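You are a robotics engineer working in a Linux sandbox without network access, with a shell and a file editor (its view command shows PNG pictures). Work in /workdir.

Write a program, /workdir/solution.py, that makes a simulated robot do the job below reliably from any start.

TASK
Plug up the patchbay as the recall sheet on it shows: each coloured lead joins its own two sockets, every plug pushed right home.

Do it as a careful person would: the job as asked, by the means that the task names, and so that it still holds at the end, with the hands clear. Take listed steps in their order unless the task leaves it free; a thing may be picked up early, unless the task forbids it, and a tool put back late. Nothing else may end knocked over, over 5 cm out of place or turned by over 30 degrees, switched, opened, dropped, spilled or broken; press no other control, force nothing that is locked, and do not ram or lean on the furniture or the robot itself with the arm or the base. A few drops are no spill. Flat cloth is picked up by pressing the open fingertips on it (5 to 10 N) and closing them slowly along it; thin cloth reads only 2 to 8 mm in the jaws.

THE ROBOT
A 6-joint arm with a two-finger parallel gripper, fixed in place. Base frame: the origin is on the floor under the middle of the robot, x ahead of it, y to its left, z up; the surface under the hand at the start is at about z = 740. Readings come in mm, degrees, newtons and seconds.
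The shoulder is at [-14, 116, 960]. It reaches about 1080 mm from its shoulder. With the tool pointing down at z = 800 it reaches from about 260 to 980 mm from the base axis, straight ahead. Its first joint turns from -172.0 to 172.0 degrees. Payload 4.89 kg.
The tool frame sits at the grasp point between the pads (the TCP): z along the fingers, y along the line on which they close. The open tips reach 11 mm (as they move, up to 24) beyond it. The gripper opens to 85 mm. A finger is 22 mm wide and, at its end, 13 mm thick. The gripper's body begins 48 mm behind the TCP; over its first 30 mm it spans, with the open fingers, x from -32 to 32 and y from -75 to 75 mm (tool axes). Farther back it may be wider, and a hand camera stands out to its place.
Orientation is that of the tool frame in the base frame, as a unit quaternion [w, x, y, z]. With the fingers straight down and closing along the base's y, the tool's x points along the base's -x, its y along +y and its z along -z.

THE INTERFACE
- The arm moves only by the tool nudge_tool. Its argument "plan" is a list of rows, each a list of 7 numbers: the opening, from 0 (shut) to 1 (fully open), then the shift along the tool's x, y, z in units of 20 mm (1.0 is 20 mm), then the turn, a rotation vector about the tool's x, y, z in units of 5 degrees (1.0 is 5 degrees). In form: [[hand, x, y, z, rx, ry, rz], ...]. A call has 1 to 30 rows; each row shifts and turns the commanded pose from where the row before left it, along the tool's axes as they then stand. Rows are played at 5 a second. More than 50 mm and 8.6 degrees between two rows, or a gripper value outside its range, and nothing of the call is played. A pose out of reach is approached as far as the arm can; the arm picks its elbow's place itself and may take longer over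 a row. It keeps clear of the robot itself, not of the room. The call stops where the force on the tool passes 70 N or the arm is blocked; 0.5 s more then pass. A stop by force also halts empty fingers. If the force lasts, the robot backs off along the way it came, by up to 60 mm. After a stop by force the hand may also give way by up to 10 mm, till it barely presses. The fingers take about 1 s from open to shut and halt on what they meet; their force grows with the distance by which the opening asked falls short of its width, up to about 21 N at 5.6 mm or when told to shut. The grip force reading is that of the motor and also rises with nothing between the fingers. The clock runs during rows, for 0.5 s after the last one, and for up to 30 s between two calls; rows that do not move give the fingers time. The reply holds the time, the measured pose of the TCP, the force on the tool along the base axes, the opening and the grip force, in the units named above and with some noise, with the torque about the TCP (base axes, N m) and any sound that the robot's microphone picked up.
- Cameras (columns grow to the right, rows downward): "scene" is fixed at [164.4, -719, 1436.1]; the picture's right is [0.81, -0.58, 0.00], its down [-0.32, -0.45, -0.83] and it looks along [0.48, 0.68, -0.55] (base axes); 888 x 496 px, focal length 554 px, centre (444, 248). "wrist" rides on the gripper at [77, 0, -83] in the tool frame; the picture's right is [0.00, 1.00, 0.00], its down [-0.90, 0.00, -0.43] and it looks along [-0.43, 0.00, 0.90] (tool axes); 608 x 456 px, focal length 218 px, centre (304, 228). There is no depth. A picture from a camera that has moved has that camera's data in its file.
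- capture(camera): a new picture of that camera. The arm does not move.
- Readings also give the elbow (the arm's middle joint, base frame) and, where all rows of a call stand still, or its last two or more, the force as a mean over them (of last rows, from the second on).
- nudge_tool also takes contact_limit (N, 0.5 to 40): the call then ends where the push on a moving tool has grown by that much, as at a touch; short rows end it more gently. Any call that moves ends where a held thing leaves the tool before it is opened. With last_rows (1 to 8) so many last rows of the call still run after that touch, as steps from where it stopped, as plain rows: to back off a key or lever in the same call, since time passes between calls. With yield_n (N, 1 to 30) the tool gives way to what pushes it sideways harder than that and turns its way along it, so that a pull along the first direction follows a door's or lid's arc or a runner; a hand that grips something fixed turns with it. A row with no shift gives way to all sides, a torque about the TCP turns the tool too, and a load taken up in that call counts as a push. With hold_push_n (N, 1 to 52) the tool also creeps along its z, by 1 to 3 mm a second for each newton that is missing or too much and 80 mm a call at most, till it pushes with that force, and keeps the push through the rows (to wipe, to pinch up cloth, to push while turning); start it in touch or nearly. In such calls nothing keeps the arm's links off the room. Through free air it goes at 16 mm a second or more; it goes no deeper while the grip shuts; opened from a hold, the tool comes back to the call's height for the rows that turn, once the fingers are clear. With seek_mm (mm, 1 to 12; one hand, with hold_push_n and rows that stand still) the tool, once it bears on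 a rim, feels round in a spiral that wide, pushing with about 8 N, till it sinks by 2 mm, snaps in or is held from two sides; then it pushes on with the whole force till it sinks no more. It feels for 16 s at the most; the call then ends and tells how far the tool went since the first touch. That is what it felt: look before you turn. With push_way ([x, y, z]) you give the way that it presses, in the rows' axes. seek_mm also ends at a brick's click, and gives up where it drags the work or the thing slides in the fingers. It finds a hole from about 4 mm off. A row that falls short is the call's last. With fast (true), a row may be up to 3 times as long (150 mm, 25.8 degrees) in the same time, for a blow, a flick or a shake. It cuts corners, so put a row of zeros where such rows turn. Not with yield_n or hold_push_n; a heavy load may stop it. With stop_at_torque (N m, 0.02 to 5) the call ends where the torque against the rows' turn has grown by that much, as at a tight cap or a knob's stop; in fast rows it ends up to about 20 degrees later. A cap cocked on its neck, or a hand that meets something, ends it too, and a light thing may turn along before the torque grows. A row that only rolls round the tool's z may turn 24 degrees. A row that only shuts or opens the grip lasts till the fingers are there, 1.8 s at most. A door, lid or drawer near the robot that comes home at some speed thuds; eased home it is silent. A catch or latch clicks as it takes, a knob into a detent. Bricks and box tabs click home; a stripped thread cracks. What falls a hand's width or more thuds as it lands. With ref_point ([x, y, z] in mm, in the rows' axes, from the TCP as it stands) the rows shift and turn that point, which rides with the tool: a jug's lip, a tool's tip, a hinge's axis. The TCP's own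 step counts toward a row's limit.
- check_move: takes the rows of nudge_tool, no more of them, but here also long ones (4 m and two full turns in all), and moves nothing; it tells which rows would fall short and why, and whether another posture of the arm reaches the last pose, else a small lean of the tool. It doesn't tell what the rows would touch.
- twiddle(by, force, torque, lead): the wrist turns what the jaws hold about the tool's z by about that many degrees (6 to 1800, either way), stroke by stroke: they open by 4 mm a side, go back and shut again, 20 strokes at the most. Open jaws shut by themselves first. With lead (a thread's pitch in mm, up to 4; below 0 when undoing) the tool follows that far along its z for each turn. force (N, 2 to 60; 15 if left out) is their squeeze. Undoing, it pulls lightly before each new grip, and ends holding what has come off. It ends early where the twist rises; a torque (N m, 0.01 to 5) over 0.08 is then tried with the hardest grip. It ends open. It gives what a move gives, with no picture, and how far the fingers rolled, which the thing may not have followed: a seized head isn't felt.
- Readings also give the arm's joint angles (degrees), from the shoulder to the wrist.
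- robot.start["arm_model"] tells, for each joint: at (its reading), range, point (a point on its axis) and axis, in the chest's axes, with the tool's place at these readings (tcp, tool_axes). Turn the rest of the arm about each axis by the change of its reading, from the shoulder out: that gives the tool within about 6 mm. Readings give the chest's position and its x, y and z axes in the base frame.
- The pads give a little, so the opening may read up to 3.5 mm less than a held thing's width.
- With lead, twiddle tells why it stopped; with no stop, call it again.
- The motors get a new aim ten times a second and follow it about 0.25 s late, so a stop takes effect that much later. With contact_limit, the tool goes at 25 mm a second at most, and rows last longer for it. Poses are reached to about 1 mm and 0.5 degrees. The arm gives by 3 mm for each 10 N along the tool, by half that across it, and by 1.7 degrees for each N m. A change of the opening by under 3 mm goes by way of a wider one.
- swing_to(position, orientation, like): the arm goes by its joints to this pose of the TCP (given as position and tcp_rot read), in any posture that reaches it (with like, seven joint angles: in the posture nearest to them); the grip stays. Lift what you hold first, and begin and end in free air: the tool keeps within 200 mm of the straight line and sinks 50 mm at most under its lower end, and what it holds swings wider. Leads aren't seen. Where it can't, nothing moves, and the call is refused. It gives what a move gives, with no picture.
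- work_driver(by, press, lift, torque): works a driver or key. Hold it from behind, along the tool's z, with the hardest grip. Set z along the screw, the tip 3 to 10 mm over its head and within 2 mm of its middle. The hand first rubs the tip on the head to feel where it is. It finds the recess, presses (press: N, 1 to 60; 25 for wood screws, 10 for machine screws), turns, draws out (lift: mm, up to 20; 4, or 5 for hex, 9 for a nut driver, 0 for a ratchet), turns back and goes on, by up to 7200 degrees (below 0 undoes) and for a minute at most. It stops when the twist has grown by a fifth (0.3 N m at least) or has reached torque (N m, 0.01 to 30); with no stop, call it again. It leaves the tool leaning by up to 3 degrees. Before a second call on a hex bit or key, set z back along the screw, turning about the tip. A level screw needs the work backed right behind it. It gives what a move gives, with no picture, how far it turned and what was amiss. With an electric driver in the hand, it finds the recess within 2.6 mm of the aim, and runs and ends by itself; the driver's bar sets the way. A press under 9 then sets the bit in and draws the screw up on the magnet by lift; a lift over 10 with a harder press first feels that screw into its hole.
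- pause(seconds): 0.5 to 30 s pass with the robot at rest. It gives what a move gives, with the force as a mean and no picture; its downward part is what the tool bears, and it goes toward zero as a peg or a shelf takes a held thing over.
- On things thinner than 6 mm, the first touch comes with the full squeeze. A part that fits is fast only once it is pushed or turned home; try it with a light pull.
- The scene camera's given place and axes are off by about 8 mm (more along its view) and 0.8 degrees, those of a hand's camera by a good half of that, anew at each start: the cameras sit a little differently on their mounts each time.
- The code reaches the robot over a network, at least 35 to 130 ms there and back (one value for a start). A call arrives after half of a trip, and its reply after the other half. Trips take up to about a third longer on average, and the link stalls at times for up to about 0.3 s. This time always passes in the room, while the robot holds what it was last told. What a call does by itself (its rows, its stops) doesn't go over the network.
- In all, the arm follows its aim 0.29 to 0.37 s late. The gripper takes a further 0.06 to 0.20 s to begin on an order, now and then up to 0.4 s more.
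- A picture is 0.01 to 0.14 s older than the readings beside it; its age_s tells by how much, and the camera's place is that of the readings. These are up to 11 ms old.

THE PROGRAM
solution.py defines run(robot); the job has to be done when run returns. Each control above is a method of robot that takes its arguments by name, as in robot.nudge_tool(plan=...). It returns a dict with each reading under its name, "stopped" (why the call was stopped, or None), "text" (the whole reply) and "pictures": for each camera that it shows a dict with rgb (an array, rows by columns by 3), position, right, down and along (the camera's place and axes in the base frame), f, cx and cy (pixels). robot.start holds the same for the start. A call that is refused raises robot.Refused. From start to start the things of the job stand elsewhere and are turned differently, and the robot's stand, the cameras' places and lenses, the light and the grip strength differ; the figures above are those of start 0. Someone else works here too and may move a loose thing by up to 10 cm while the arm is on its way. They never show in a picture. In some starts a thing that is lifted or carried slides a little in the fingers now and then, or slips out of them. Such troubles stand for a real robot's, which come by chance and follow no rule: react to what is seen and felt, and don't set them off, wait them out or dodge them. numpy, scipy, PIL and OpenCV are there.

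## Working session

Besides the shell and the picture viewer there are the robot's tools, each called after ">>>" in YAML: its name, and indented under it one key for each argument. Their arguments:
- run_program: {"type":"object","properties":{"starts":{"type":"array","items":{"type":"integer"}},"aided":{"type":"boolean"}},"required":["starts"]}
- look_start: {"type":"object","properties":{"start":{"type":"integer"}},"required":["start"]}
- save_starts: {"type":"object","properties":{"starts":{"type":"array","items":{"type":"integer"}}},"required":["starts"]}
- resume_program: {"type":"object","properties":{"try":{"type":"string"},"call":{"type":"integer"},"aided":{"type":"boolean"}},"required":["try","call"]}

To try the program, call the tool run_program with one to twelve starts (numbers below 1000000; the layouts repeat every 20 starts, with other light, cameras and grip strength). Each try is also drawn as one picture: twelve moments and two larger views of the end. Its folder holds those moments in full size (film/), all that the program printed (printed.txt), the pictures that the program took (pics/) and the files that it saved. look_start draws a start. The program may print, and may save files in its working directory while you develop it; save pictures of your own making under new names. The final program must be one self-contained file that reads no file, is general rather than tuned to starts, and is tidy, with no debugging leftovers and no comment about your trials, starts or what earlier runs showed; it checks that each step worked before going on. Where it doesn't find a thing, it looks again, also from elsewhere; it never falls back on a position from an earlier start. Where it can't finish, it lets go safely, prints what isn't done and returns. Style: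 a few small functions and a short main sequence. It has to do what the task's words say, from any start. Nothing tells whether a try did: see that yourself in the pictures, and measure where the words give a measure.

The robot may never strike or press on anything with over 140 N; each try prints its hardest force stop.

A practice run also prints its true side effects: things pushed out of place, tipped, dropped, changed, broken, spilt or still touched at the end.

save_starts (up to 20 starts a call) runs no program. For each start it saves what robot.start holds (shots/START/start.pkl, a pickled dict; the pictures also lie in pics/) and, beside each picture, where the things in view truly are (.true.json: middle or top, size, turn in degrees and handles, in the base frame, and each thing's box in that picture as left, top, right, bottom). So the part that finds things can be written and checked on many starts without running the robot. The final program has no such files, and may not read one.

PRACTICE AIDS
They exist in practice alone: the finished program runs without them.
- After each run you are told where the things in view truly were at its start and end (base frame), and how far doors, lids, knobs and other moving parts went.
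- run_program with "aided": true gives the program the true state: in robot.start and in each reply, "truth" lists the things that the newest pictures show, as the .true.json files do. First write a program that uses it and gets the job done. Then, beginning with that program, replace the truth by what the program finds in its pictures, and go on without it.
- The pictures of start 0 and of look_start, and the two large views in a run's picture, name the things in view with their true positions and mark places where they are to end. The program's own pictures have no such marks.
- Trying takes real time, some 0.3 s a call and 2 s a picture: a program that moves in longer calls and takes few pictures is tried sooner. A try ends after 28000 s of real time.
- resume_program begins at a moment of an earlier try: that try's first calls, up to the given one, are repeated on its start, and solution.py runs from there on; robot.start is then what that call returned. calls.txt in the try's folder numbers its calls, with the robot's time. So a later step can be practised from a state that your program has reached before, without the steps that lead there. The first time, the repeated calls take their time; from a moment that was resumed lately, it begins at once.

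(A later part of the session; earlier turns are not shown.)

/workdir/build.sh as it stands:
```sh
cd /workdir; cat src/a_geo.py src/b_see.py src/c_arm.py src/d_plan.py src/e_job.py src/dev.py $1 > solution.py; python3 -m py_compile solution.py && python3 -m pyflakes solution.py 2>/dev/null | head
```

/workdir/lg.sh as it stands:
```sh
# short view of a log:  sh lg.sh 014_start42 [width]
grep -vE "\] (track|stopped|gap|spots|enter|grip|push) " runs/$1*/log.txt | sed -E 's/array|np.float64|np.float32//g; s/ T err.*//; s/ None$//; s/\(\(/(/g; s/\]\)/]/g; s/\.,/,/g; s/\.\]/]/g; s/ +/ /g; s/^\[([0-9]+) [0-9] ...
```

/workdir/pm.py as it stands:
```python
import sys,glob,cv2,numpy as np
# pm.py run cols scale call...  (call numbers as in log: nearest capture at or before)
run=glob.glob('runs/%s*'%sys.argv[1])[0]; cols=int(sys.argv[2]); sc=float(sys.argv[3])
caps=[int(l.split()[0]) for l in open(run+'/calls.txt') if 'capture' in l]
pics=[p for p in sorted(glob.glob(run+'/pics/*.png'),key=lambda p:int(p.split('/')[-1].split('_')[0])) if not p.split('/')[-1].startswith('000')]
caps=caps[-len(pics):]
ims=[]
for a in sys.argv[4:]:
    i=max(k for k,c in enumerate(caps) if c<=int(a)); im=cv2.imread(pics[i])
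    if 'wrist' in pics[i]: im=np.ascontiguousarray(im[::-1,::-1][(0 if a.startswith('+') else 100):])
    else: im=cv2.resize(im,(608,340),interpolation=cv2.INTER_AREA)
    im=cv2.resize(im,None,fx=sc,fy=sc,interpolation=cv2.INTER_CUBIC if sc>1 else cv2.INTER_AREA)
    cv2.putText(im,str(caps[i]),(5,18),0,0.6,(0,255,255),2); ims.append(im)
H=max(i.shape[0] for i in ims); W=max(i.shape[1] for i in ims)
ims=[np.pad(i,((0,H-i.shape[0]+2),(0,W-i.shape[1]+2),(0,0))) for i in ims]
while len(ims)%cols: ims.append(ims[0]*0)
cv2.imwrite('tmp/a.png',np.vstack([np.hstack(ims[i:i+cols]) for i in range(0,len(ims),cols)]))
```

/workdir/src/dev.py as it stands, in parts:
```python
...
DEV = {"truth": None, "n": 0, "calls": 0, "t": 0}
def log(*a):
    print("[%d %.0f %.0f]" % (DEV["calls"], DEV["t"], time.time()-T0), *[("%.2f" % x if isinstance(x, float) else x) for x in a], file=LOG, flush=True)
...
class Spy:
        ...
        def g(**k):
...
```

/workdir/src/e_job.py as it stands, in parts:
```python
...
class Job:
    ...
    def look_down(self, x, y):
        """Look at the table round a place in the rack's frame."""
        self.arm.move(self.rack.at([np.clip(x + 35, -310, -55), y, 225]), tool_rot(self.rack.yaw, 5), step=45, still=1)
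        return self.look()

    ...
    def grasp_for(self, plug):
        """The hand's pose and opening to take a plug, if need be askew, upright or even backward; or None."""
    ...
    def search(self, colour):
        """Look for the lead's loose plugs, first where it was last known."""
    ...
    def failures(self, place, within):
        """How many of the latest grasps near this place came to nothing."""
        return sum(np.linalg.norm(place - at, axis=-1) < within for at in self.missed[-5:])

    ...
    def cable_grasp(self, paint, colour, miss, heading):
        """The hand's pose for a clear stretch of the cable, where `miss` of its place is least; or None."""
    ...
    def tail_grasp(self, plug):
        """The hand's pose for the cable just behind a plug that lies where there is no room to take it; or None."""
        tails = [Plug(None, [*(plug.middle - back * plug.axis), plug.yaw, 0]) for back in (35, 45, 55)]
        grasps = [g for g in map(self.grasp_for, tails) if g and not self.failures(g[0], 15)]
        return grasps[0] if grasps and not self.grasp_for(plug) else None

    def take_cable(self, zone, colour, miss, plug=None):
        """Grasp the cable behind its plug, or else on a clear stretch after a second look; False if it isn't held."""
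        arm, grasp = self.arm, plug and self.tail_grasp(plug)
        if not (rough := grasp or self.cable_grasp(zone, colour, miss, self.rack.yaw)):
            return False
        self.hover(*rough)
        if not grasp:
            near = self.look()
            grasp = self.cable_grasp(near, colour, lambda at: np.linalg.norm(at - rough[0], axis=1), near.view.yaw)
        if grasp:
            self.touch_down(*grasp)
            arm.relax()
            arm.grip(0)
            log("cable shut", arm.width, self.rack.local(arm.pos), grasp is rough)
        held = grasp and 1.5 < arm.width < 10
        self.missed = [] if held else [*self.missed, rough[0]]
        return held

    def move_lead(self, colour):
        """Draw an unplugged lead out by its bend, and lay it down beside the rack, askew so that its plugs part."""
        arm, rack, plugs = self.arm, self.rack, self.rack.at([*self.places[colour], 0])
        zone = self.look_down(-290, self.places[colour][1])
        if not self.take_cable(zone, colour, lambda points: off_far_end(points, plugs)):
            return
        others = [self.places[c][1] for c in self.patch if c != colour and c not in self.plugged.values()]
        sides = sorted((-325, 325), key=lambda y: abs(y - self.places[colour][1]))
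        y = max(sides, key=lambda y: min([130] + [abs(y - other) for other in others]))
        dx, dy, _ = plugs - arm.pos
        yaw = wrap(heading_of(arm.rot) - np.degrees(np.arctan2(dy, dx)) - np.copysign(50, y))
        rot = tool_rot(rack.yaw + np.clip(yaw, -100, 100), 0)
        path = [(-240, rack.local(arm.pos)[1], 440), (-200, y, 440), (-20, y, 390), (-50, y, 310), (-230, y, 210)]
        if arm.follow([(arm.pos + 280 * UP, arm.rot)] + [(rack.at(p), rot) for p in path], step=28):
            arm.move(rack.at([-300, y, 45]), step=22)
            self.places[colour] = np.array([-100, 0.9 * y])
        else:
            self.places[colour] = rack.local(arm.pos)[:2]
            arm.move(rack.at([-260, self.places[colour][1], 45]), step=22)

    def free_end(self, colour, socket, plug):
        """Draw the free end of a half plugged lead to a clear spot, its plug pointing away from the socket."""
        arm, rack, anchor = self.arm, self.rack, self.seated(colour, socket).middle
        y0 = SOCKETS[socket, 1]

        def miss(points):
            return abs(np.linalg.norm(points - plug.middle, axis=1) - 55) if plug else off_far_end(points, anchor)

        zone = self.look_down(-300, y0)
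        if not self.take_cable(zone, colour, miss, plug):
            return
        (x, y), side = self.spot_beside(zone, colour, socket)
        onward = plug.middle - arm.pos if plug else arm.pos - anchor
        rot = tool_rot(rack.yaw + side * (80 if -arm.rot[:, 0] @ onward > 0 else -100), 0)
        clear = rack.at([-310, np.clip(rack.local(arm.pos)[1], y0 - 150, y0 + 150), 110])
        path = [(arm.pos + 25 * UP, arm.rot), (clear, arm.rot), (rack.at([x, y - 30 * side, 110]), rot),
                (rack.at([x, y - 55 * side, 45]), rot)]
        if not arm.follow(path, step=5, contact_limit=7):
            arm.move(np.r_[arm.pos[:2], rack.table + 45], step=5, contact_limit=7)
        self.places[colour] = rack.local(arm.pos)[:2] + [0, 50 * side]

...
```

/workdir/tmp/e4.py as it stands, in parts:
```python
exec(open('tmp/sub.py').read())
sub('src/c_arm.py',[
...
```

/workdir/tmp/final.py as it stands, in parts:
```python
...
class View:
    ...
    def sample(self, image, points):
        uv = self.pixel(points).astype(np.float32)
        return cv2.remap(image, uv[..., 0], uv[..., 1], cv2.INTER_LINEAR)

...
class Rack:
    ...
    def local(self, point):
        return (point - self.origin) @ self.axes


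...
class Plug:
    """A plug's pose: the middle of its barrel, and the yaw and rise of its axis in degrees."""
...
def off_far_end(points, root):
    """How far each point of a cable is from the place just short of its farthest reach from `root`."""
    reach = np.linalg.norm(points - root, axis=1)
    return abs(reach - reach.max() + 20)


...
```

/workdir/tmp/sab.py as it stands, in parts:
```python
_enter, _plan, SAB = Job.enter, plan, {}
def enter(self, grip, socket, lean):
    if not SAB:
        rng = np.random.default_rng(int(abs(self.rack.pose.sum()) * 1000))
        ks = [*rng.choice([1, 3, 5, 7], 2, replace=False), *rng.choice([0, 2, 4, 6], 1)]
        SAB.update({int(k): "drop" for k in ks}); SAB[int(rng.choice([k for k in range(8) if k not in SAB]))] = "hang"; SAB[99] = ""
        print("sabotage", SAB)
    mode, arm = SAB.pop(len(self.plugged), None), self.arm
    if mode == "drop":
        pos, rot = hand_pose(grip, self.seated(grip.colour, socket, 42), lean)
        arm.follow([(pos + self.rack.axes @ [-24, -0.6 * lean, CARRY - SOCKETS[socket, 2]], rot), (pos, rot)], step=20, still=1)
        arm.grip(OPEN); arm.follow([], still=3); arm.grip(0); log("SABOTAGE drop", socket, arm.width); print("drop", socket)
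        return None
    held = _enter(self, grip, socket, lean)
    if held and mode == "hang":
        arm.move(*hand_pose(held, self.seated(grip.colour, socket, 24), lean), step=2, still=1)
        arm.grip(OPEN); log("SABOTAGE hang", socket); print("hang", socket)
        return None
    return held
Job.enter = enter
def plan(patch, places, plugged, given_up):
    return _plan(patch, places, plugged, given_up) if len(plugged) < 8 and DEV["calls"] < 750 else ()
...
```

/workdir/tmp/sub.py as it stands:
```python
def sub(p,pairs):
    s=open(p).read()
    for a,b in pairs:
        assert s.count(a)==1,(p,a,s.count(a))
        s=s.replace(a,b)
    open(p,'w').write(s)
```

View /workdir/runs/045_start401/film.png

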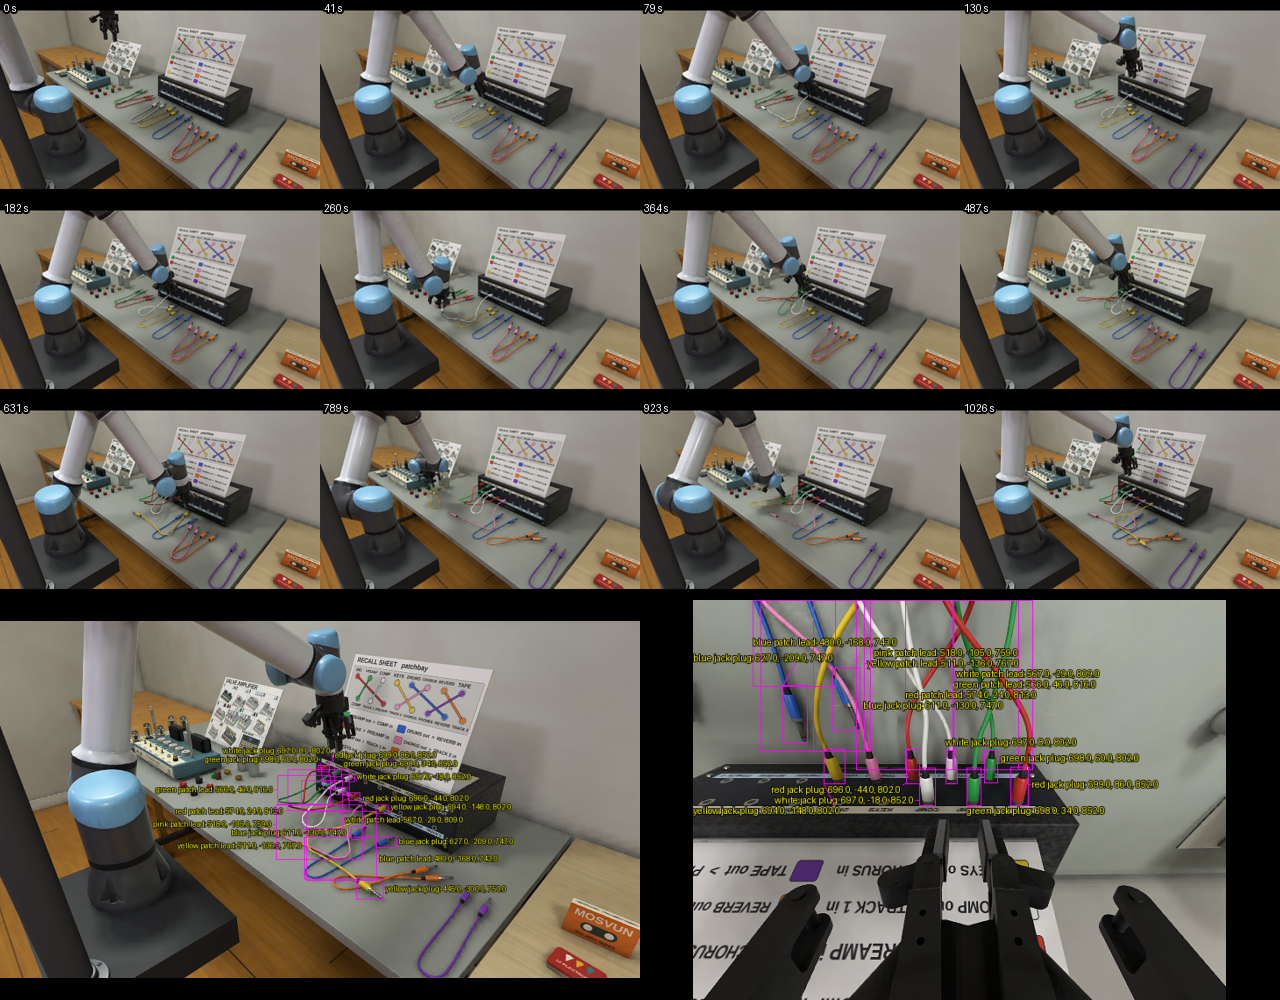

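```bash
cd /workdir && cut -c1-170 runs/045_start401/log.txt | sed 's/np.float64//g; s/np.float32//g; s/array//g' | grep -v "gap\|track\|spots" | awk 'NR>132' | head -28;  python3 pm.py 045_start401 3 0.8 16 399 401 419 421 438 440 457 459
cat > tmp/y7.py <<'EOF'
import glob,re,numpy as np
# where plugs lay after move_lead
for f in sorted(glob.glob('runs/03[79]*/log.txt')+glob.glob('runs/04[025]*/log.txt')):
    L=open(f).read().replace('np.float64','').replace('np.float32','').split('\n'); 
    for i,l in enumerate(L):
        m=re.search(r'pulled \[\s*(\S+)\s+(\S+)\s+(\S+?)\s*\]',l)
        if m and abs(abs(float(m.group(2)))-325)<3 and abs(float(m.group(1))+300)<3:
            s=next((x for x in L[i:] if '] search' in x),'')
            print(f.split('/')[1][:13],m.group(2)[:4],[(int(float(a)),int(float(b)),int(c)) for a,b,c in re.findall(r'array\(\[\s*(\S+),\s+(\S+),\s+\S+\]\), (-?\d+)',s)],end=' | ')
EOF
python3 tmp/y7.py | sed 's/_start/:/g'
```

```text
[440 812 1427] fit (([-197.4,  477.6,    7.3]), ([74. ,  0.1]), (0.9545454545454546))
[442 816 1432] down [-0.5  0.1  6.5] [0.2 0.  1.2] 18.00
[445 822 1436] down [ 0.6 -0.7 -0.5] [-0.9 -0.6  0.5] 22.00
[447 827 1441] slid [-2.   0.5  0.6] [ 0.8  0.1 -0.1]
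[450 832 1444] == yellow 12 0.00 ['not in', 'missed', 'pulled', 'missed', 'made room']
[454 838 1453] search (-199, 477) [(([-206.,  449.,    7.]), 68, 0.97, (103.0)), (([-228.,  454.,    7.]), 52, 0.96, (92.0))]
[456 842 1457] fit (([-228.4,  453.8,    8.7]), ([52.8, -0.9]), (0.9696969696969697))
[458 847 1461] down [0.5 1.7 7.1] [ 0.2  0.5 -0.3] 18.00
[466 858 1475] == yellow 12 0.00 ['not in', 'missed', 'pulled', 'missed', 'made room', 'missed']
[470 865 1482] search (-228, 454) [(([-205.,  450.,    7.]), 68, 0.94, (100.0)), (([-229.,  454.,    7.]), 52, 0.94, (385.0))]
[472 867 1485] cable [-320.4  281.8    2.5] -80 0.99747974
[474 871 1489] cable [-320.4  282.3    2.5] -90 1.0
[476 876 1493] down [ 0.8 -1.1 -0.5] [0.6 0.3 1.1] 18.00
[477 878 1495] cable shut 4.30 [-319.7  281.2   25.4] False
[480 893 1520] pulled [-298.7  329.2   44.2] 4.30 [-0.2  0.6  0.2]
[488 905 1535] == yellow 12 0.00 ['not in', 'missed', 'pulled', 'missed', 'made room', 'missed', 'pulled']
[492 911 1543] search (-100, 292) [(([-84., 299.,   7.]), -20, 0.99, (2.0)), (([-128.,  216.,    7.]), -36, 0.99, (309.0))]
[494 915 1547] fit (([-83.3, 299.1,   8.1]), ([-20.2,   6.8]), (1.0))
[496 921 1551] down [-0.5 -1.1 -0.5] [-0.3 -1.   1.4] 18.00
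[498 923 1553] shut 14.30 [  4.5   0.  -20.1  -0.    0.5] [-0.2  0.5 -0.4]
[505 944 1593] grip [  4.5   0.  -20.1  -0.    0.5] [  5.   -0.  -19.9   0.    0.6] 1.00 14.30 None
[510 952 1614] enter [-20.7  -0.3   0.9] [ 0.8  1.7 -0.5]
[512 954 1620] SABOTAGE hang 12
[522 965 1639] == yellow 12 0.00 ['not in', 'missed', 'pulled', 'missed', 'made room', 'missed', 'pulled', 'not in']
[526 971 1646] search (-47, -39) [(([-57., -57.,   7.]), -12, 0.95, (12.0))]
[530 975 1652] fit (([-58.1, -57.4,  10.4]), ([-15.5,  -7.6]), (1.0))
[532 980 1655] down [-0.9 -0.9 -2.1] [ 0.8 -0.2 -0.7] 27.45
[534 983 1659] shut 13.80 [  5.9   0.  -18.3  -0.   -0.4] [0.  0.9 0.2]
037:316 326. [(-104, 264, -12), (-108, 319, -4)] | 037:316 324. [(-82, 318, -4), (-139, 194, -36)] | 037:319 324. [(-122, 266, -20), (-116, 241, -28)] | 037:331 324. [(-85, 336, -4), (-123, 247, -28)] | 037:331 323. [(-88, 333, -12), (-115, 269, -20)] | 037:332 324. [(-157, 174, -52), (-67, 381, 4)] | 037:333 322. [(-178, 253, -36), (-150, 323, -28)] | 037:333 325. [(-92, 341, -12), (-162, 198, -52)] | 037:336 325. [(-67, 307, -4)] | 037:336 324. [(-117, 265, -12), (-95, 281, -12)] | 039:340 325. [(-129, 215, -28), (-83, 323, -4)] | 039:342 327. [(-127, 218, -28), (-142, 208, -52)] | 039:342 325. [(-95, 280, -28), (-139, 205, -44)] | 039:343 325. [(-72, 338, 4), (-190, 176, -52)] | 039:344 325. [(-159, 185, -44), (-66, 359, 12)] | 039:344 324. [(-94, 297, -12), (-135, 234, -28)] | 039:346 324. [(-122, 241, -36), (-118, 272, -36)] | 039:347 325. [(-98, 278, -20), (-155, 179, -44)] | 039:348 324. [(-88, 323, -12), (-116, 230, -28)] | 039:349 326. [(-121, 330, -4), (-161, 232, -20)] | 039:349 323. [(-96, 295, -4)] | 039:350 324. [(-75, 298, -4), (-152, 200, -36)] | 039:350 -327 [(-74, -288, 20), (-148, -207, 36)] | 039:350 -324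 [(-136, -241, 28), (-113, -300, 28)] | 039:358 325. [(-131, 197, -36), (-95, 293, -20)] | 040:351 323. [(-92, 290, -20), (-131, 203, -36)] | 040:351 325. [(-106, 260, -28), (-133, 201, -36)] | 040:353 326. [(-151, 290, -44), (-202, 224, -52)] | 040:353 325. [(-94, 360, -4), (-139, 224, -44)] | 040:354 324. [(-130, 241, -20), (-117, 273, -28)] | 040:354 324. [(-127, 343, -12), (-200, 248, -36)] | 040:355 323. [(-132, 180, -36)] | 040:355 322. [(-66, 278, -4)] | 040:356 322. [(-77, 255, -20), (-200, 168, -68)] | 040:356 327. [(-152, 177, -44), (-143, 212, -44)] | 040:356 326. [(-128, 255, -20), (-90, 300, -20)] | 040:357 325. [(-76, 285, -12), (-171, 185, -44)] | 040:357 325. [(-128, 204, -36), (-104, 267, -28)] | 040:359 325. [(-107, 268, -28), (-143, 184, -44)] | 040:5002 326. [(-154, 192, -52), (-81, 342, -4)] | 040:5016 324. [(-101, 272, -4), (-110, 303, -4)] | 040:5016 326. [(-141, 194, -36), (-86, 296, -12)] | 040:5017 324. [(-127, 347, 12), (-205, 165, -68)] | 040:5017 325. [(-130, 210, -36), (-84, 323, -4)] | 040:5019 327. [(-120, 263, -20), (-91, 309, -12)] | 042:367 326. [(-90, 295, -20), (-125, 256, -20)] | 045:400 325. [(-119, 341, 12), (-114, 359, 4)] | 045:400 324. [(-155, 201, -36), (-78, 287, -12)] | 045:401 324. [(-198, 476, 76), (-206, 503, 60)] | 045:404 324. [(-116, 226, -20), (-65, 354, 12)] | 045:407 323. [(-141, 196, -36), (-102, 255, -28)] | 045:407 325. [(-123, 323, 44)] | 045:409 324. [(-166, 220, -28), (-102, 344, -4)] | 045:410 324. [(-133, 305, 36)] | 045:410 325. [(-182, 341, 68)] | 045:410 323. [(-72, 286, -4)] | 045:411 326. [(-89, 317, -12), (-137, 206, -44)] | 
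```

View /workdir/tmp/a.png

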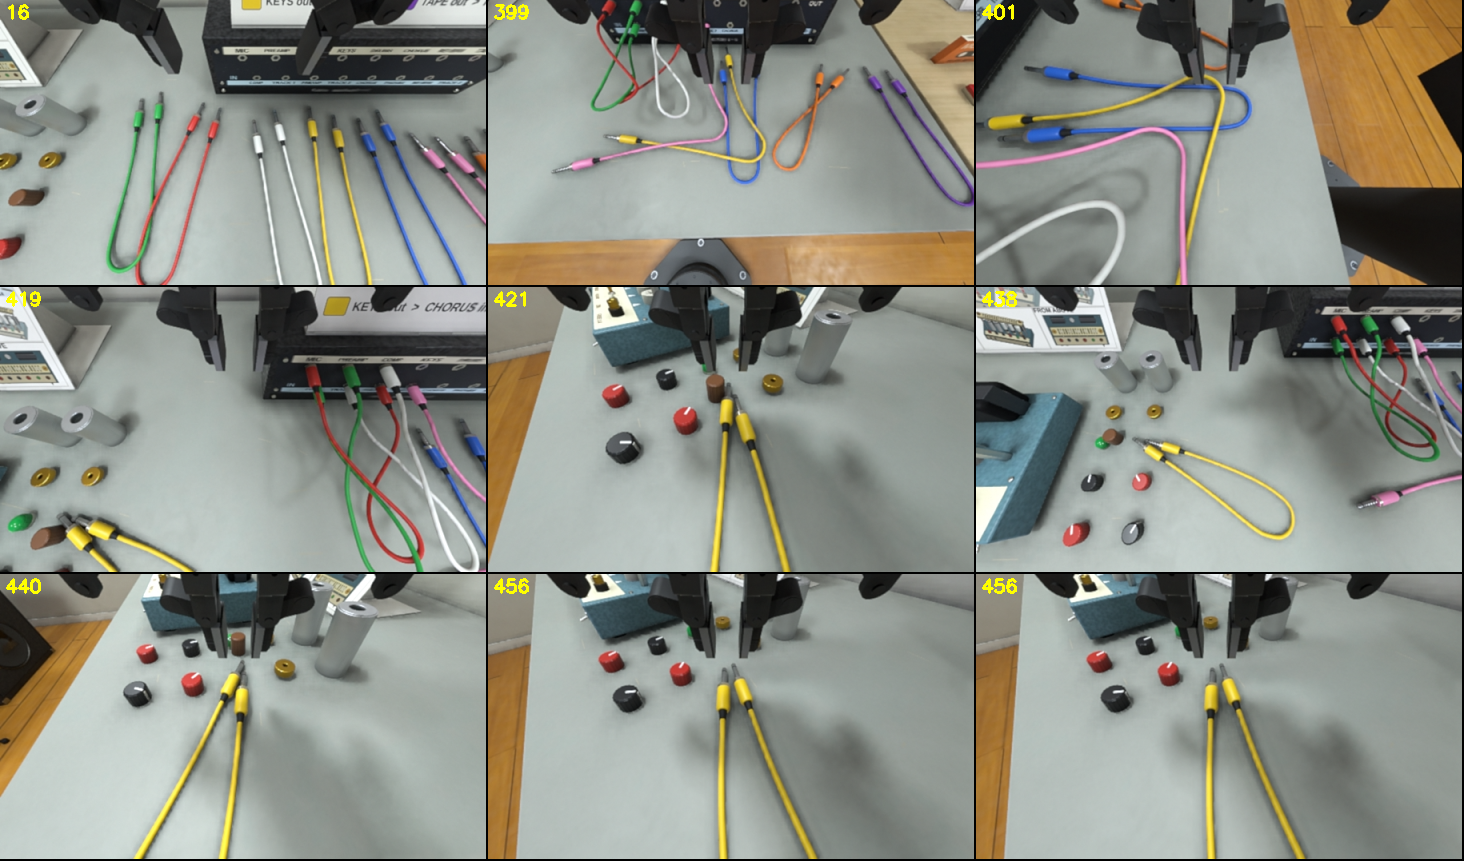

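```bash
cd /workdir && cat > tmp/y8.py <<'EOF'
import glob,re,numpy as np
for f in sorted(glob.glob('runs/045*/log.txt')):
    T=open(f).read().replace('np.float64','').replace('np.float32','')
    blocks=re.split(r'\n(?=\[[^\]]*\] == )',T)
    for b,nb in zip(blocks,blocks[1:]):
        if 'cable shut' not in b: continue
        p=re.search(r'pulled \[\s*(\S+)\s+(\S+)\s+(\S+?)\s*\]',b)
        if p and abs(abs(float(p.group(2)))-325)<5 and abs(float(p.group(1))+300)<3: continue
        pl=lambda b:[(int(float(a)),int(float(b_)),int(c)) for a,b_,c in re.findall(r'array\(\[\s*(\S+),\s+(\S+),\s+\S+\]\), (-?\d+)',[l for l in b.split('\n') if '] search' in l][-1])][:1]
        c=re.search(r'cable shut (\S+) .*\] (\w+)',b)
        print(f[13:18],b.split('== ')[1].split(' 0.00')[0][:9],'tail' if c.group(2)=='True' else 'srch',c.group(1),pl(b),'->',pl(nb),'SHORT' if 'SHORT' in b else '')
EOF
python3 tmp/y8.py; grep -h "STOP\|HEARD" runs/045*/log.txt | sed 's/^\[[^]]*\] *//; s/row [0-9]*//' | cut -c1-60 | sort | uniq -c; for s in 404 406 407 408 410; do grep -A6 "SABOTAGE hang" runs/045_start$s/log.txt | grep "search\|gap" | head -12 | grep search | cut -c1-110; done
```

```text
t400/ red 0 tail 4.70 [(-52, 212, 36)] -> [(-213, 241, 76)] 
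t401/ white 2 srch 5.20 [(-42, 96, 4)] -> [(-45, 75, -20)] SHORT
t401/ white 2 tail 3.70 [(-45, 75, -20)] -> [(-290, 239, 68)] 
t401/ green 1 tail 0.00 [(-44, 148, -4)] -> [(-46, 147, -4)] 
t401/ green 1 tail 3.60 [(-46, 147, -4)] -> [(-268, 310, 76)] 
t402/ white 2 srch 3.40 [(-36, 121, 164)] -> [(-290, 288, 92)] SHORT
t402/ white 2 srch 5.60 [(-43, 91, -12)] -> [(-42, 104, 4)] SHORT
t402/ white 2 srch 5.20 [(-45, 106, -4)] -> [(-44, 88, -12)] SHORT
t402/ white 2 srch 4.30 [(-44, 89, -12)] -> [(-197, 62, -116)] 
t403/ white 2 tail 7.70 [(-41, 79, -12)] -> [(-214, 282, 68)] 
t403/ green 1 tail 0.00 [(-40, 145, -4)] -> [(-44, 144, -4)] 
t403/ green 1 tail 3.60 [(-44, 144, -4)] -> [(-205, 311, 68)] 
t404/ green 1 tail 7.70 [(-42, 141, -4)] -> [(-202, 292, 60)] 
t404/ red 0 srch 3.60 [(-64, 184, 28)] -> [(-200, 233, 76)] 
t406/ white 2 tail 7.20 [(-42, 77, -28)] -> [(-205, 242, 52)] 
t406/ green 1 tail 4.70 [(-23, 143, -12)] -> [(-199, 307, 60)] 
t406/ red 10 38 srch 4.60 [(-59, 68, -12)] -> [(-48, 329, -4)] 
t407/ white 2 tail 7.60 [(-42, 74, -20)] -> [(-258, 281, 76)] 
t407/ green 1 tail 7.30 [(-42, 135, -12)] -> [(-299, 291, 76)] 
t407/ red 0 tail 4.00 [(-49, 201, 28)] -> [(-206, 229, 76)] 
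t408/ white 2 srch 0.10 [(-41, 96, -4)] -> [(-65, 47, -44)] 
t408/ white 2 srch 0.10 [(-63, 47, -44)] -> [(-48, 50, -36)] 
t408/ white 2 tail 6.50 [(-48, 50, -36)] -> [(-296, 283, 68)] 
t408/ green 1 tail 7.40 [(-44, 139, -12)] -> [(-190, 289, 28)] 
t408/ yellow 12 srch 1.80 [(-29, -30, -12)] -> [(-232, -85, -156)] SHORT
t409/ white 2 srch 3.90 [(-41, 93, 4)] -> [(-43, 74, -4)] SHORT
t409/ white 2 tail 7.50 [(-43, 74, -4)] -> [(-213, 246, 84)] 
t409/ red 0 tail 7.00 [(-52, 214, 28)] -> [(-218, 234, 92)] 
t410/ red 0 srch 3.60 [(-58, 226, 28)] -> [(-203, 242, 68)] 
t411/ green 1 tail 6.70 [(-44, 145, -4)] -> [(-166, 293, 60)] 
t411/ red 0 tail 4.40 [(-47, 205, 20)] -> [(-206, 238, 76)] 
      4 HEARD thud
      3 STOP stopped in : it sank and bears again, or is held from t
      3 STOP stopped in : the held thing left the tool; the commande
[162 307 548] search (-45, 143) [(array([-23., 143.,  45.]), -12, 0.71, np.float64(inf))]
[72 128 239] search (-46, 91) [(array([-42.,  74.,   7.]), -20, 0.98, np.float64(inf))]
```

```bash
cd /workdir && cat > tmp/ed.py <<'EOF'
exec(open('tmp/sub.py').read())
sub('src/e_job.py',[
('''        """The hand's pose for the cable just behind a plug that lies where there is no room to take it; or None."""
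        tails = [Plug(None, [*(plug.middle - back * plug.axis), plug.yaw, 0]) for back in (35, 45, 55)]
        grasps = [g for g in map(self.grasp_for, tails) if g and not self.failures(g[0], 15)]
        return grasps[0] if grasps and not self.grasp_for(plug) else None

    def take_cable(self, zone, colour, miss, plug=None):
''','''        """The hand's pose for the cable just behind a plug, if that lies close to the panel; else None."""
        tails = [Plug(None, [*(plug.middle - back * plug.axis), plug.yaw, 0]) for back in (35, 45, 55)]
        grasps = [g for g in map(self.grasp_for, tails) if g and not self.failures(g[0], 15)]
        return grasps[0] if grasps and self.rack.local(plug.middle)[0] > -70 else None

    def take_cable(self, zone, colour, miss, heading=0.0, plug=None):
'''),
('''self.cable_grasp(zone, colour, miss, self.rack.yaw)):''','''self.cable_grasp(zone, colour, miss, self.rack.yaw + heading)):'''),
('''self.take_cable(zone, colour, miss, plug):''','''self.take_cable(zone, colour, miss, plug=plug):'''),
('''        zone = self.look_down(-290, self.places[colour][1])
        if not self.take_cable(zone, colour, lambda points: off_far_end(points, plugs)):
            return
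        others = [self.places[c][1] for c in self.patch if c != colour and c not in self.plugged.values()]
        sides = sorted((-325, 325), key=lambda y: abs(y - self.places[colour][1]))
        y = max(sides, key=lambda y: min([130] + [abs(y - other) for other in others]))
''','''        others = [self.places[c][1] for c in self.patch if c != colour and c not in self.plugged.values()]
        sides = sorted((-325, 325), key=lambda y: abs(y - self.places[colour][1]))
        y = max(sides, key=lambda y: min([130] + [abs(y - other) for other in others]))
        zone = self.look_down(-290, self.places[colour][1])
        if not self.take_cable(zone, colour, lambda points: off_far_end(points, plugs), np.copysign(20, y)):
            return
'''),
('np.clip(yaw, -100, 100)','np.clip(yaw, -120, 100)'),
])
s=open('tmp/sab.py').read()
s=s.replace('''ks = [*rng.choice([1, 3, 5, 7], 2, replace=False), *rng.choice([0, 2, 4, 6], 1)]''','''ks = rng.choice(range(8, 16), 2, replace=False)''')
s=s.replace('''SAB[int(rng.choice([k for k in range(8) if k not in SAB]))] = "hang"; ''','')
s=s[:s.index('def plan(')]+'''_plan = plan
def plan(patch, places, plugged, given_up):
    return _plan(patch, places, plugged, given_up) if DEV["calls"] < 800 else ()
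'''
open('tmp/sab2.py','w').write(s)
EOF
python3 tmp/ed.py; sh build.sh tmp/sab2.py; grep -n "plugged\", len" src/e_job.py
```

```text
541:        print("plugged", len(self.plugged), "tries", {s: t for s, t in enumerate(tries) if t and t != ["home"]})
```

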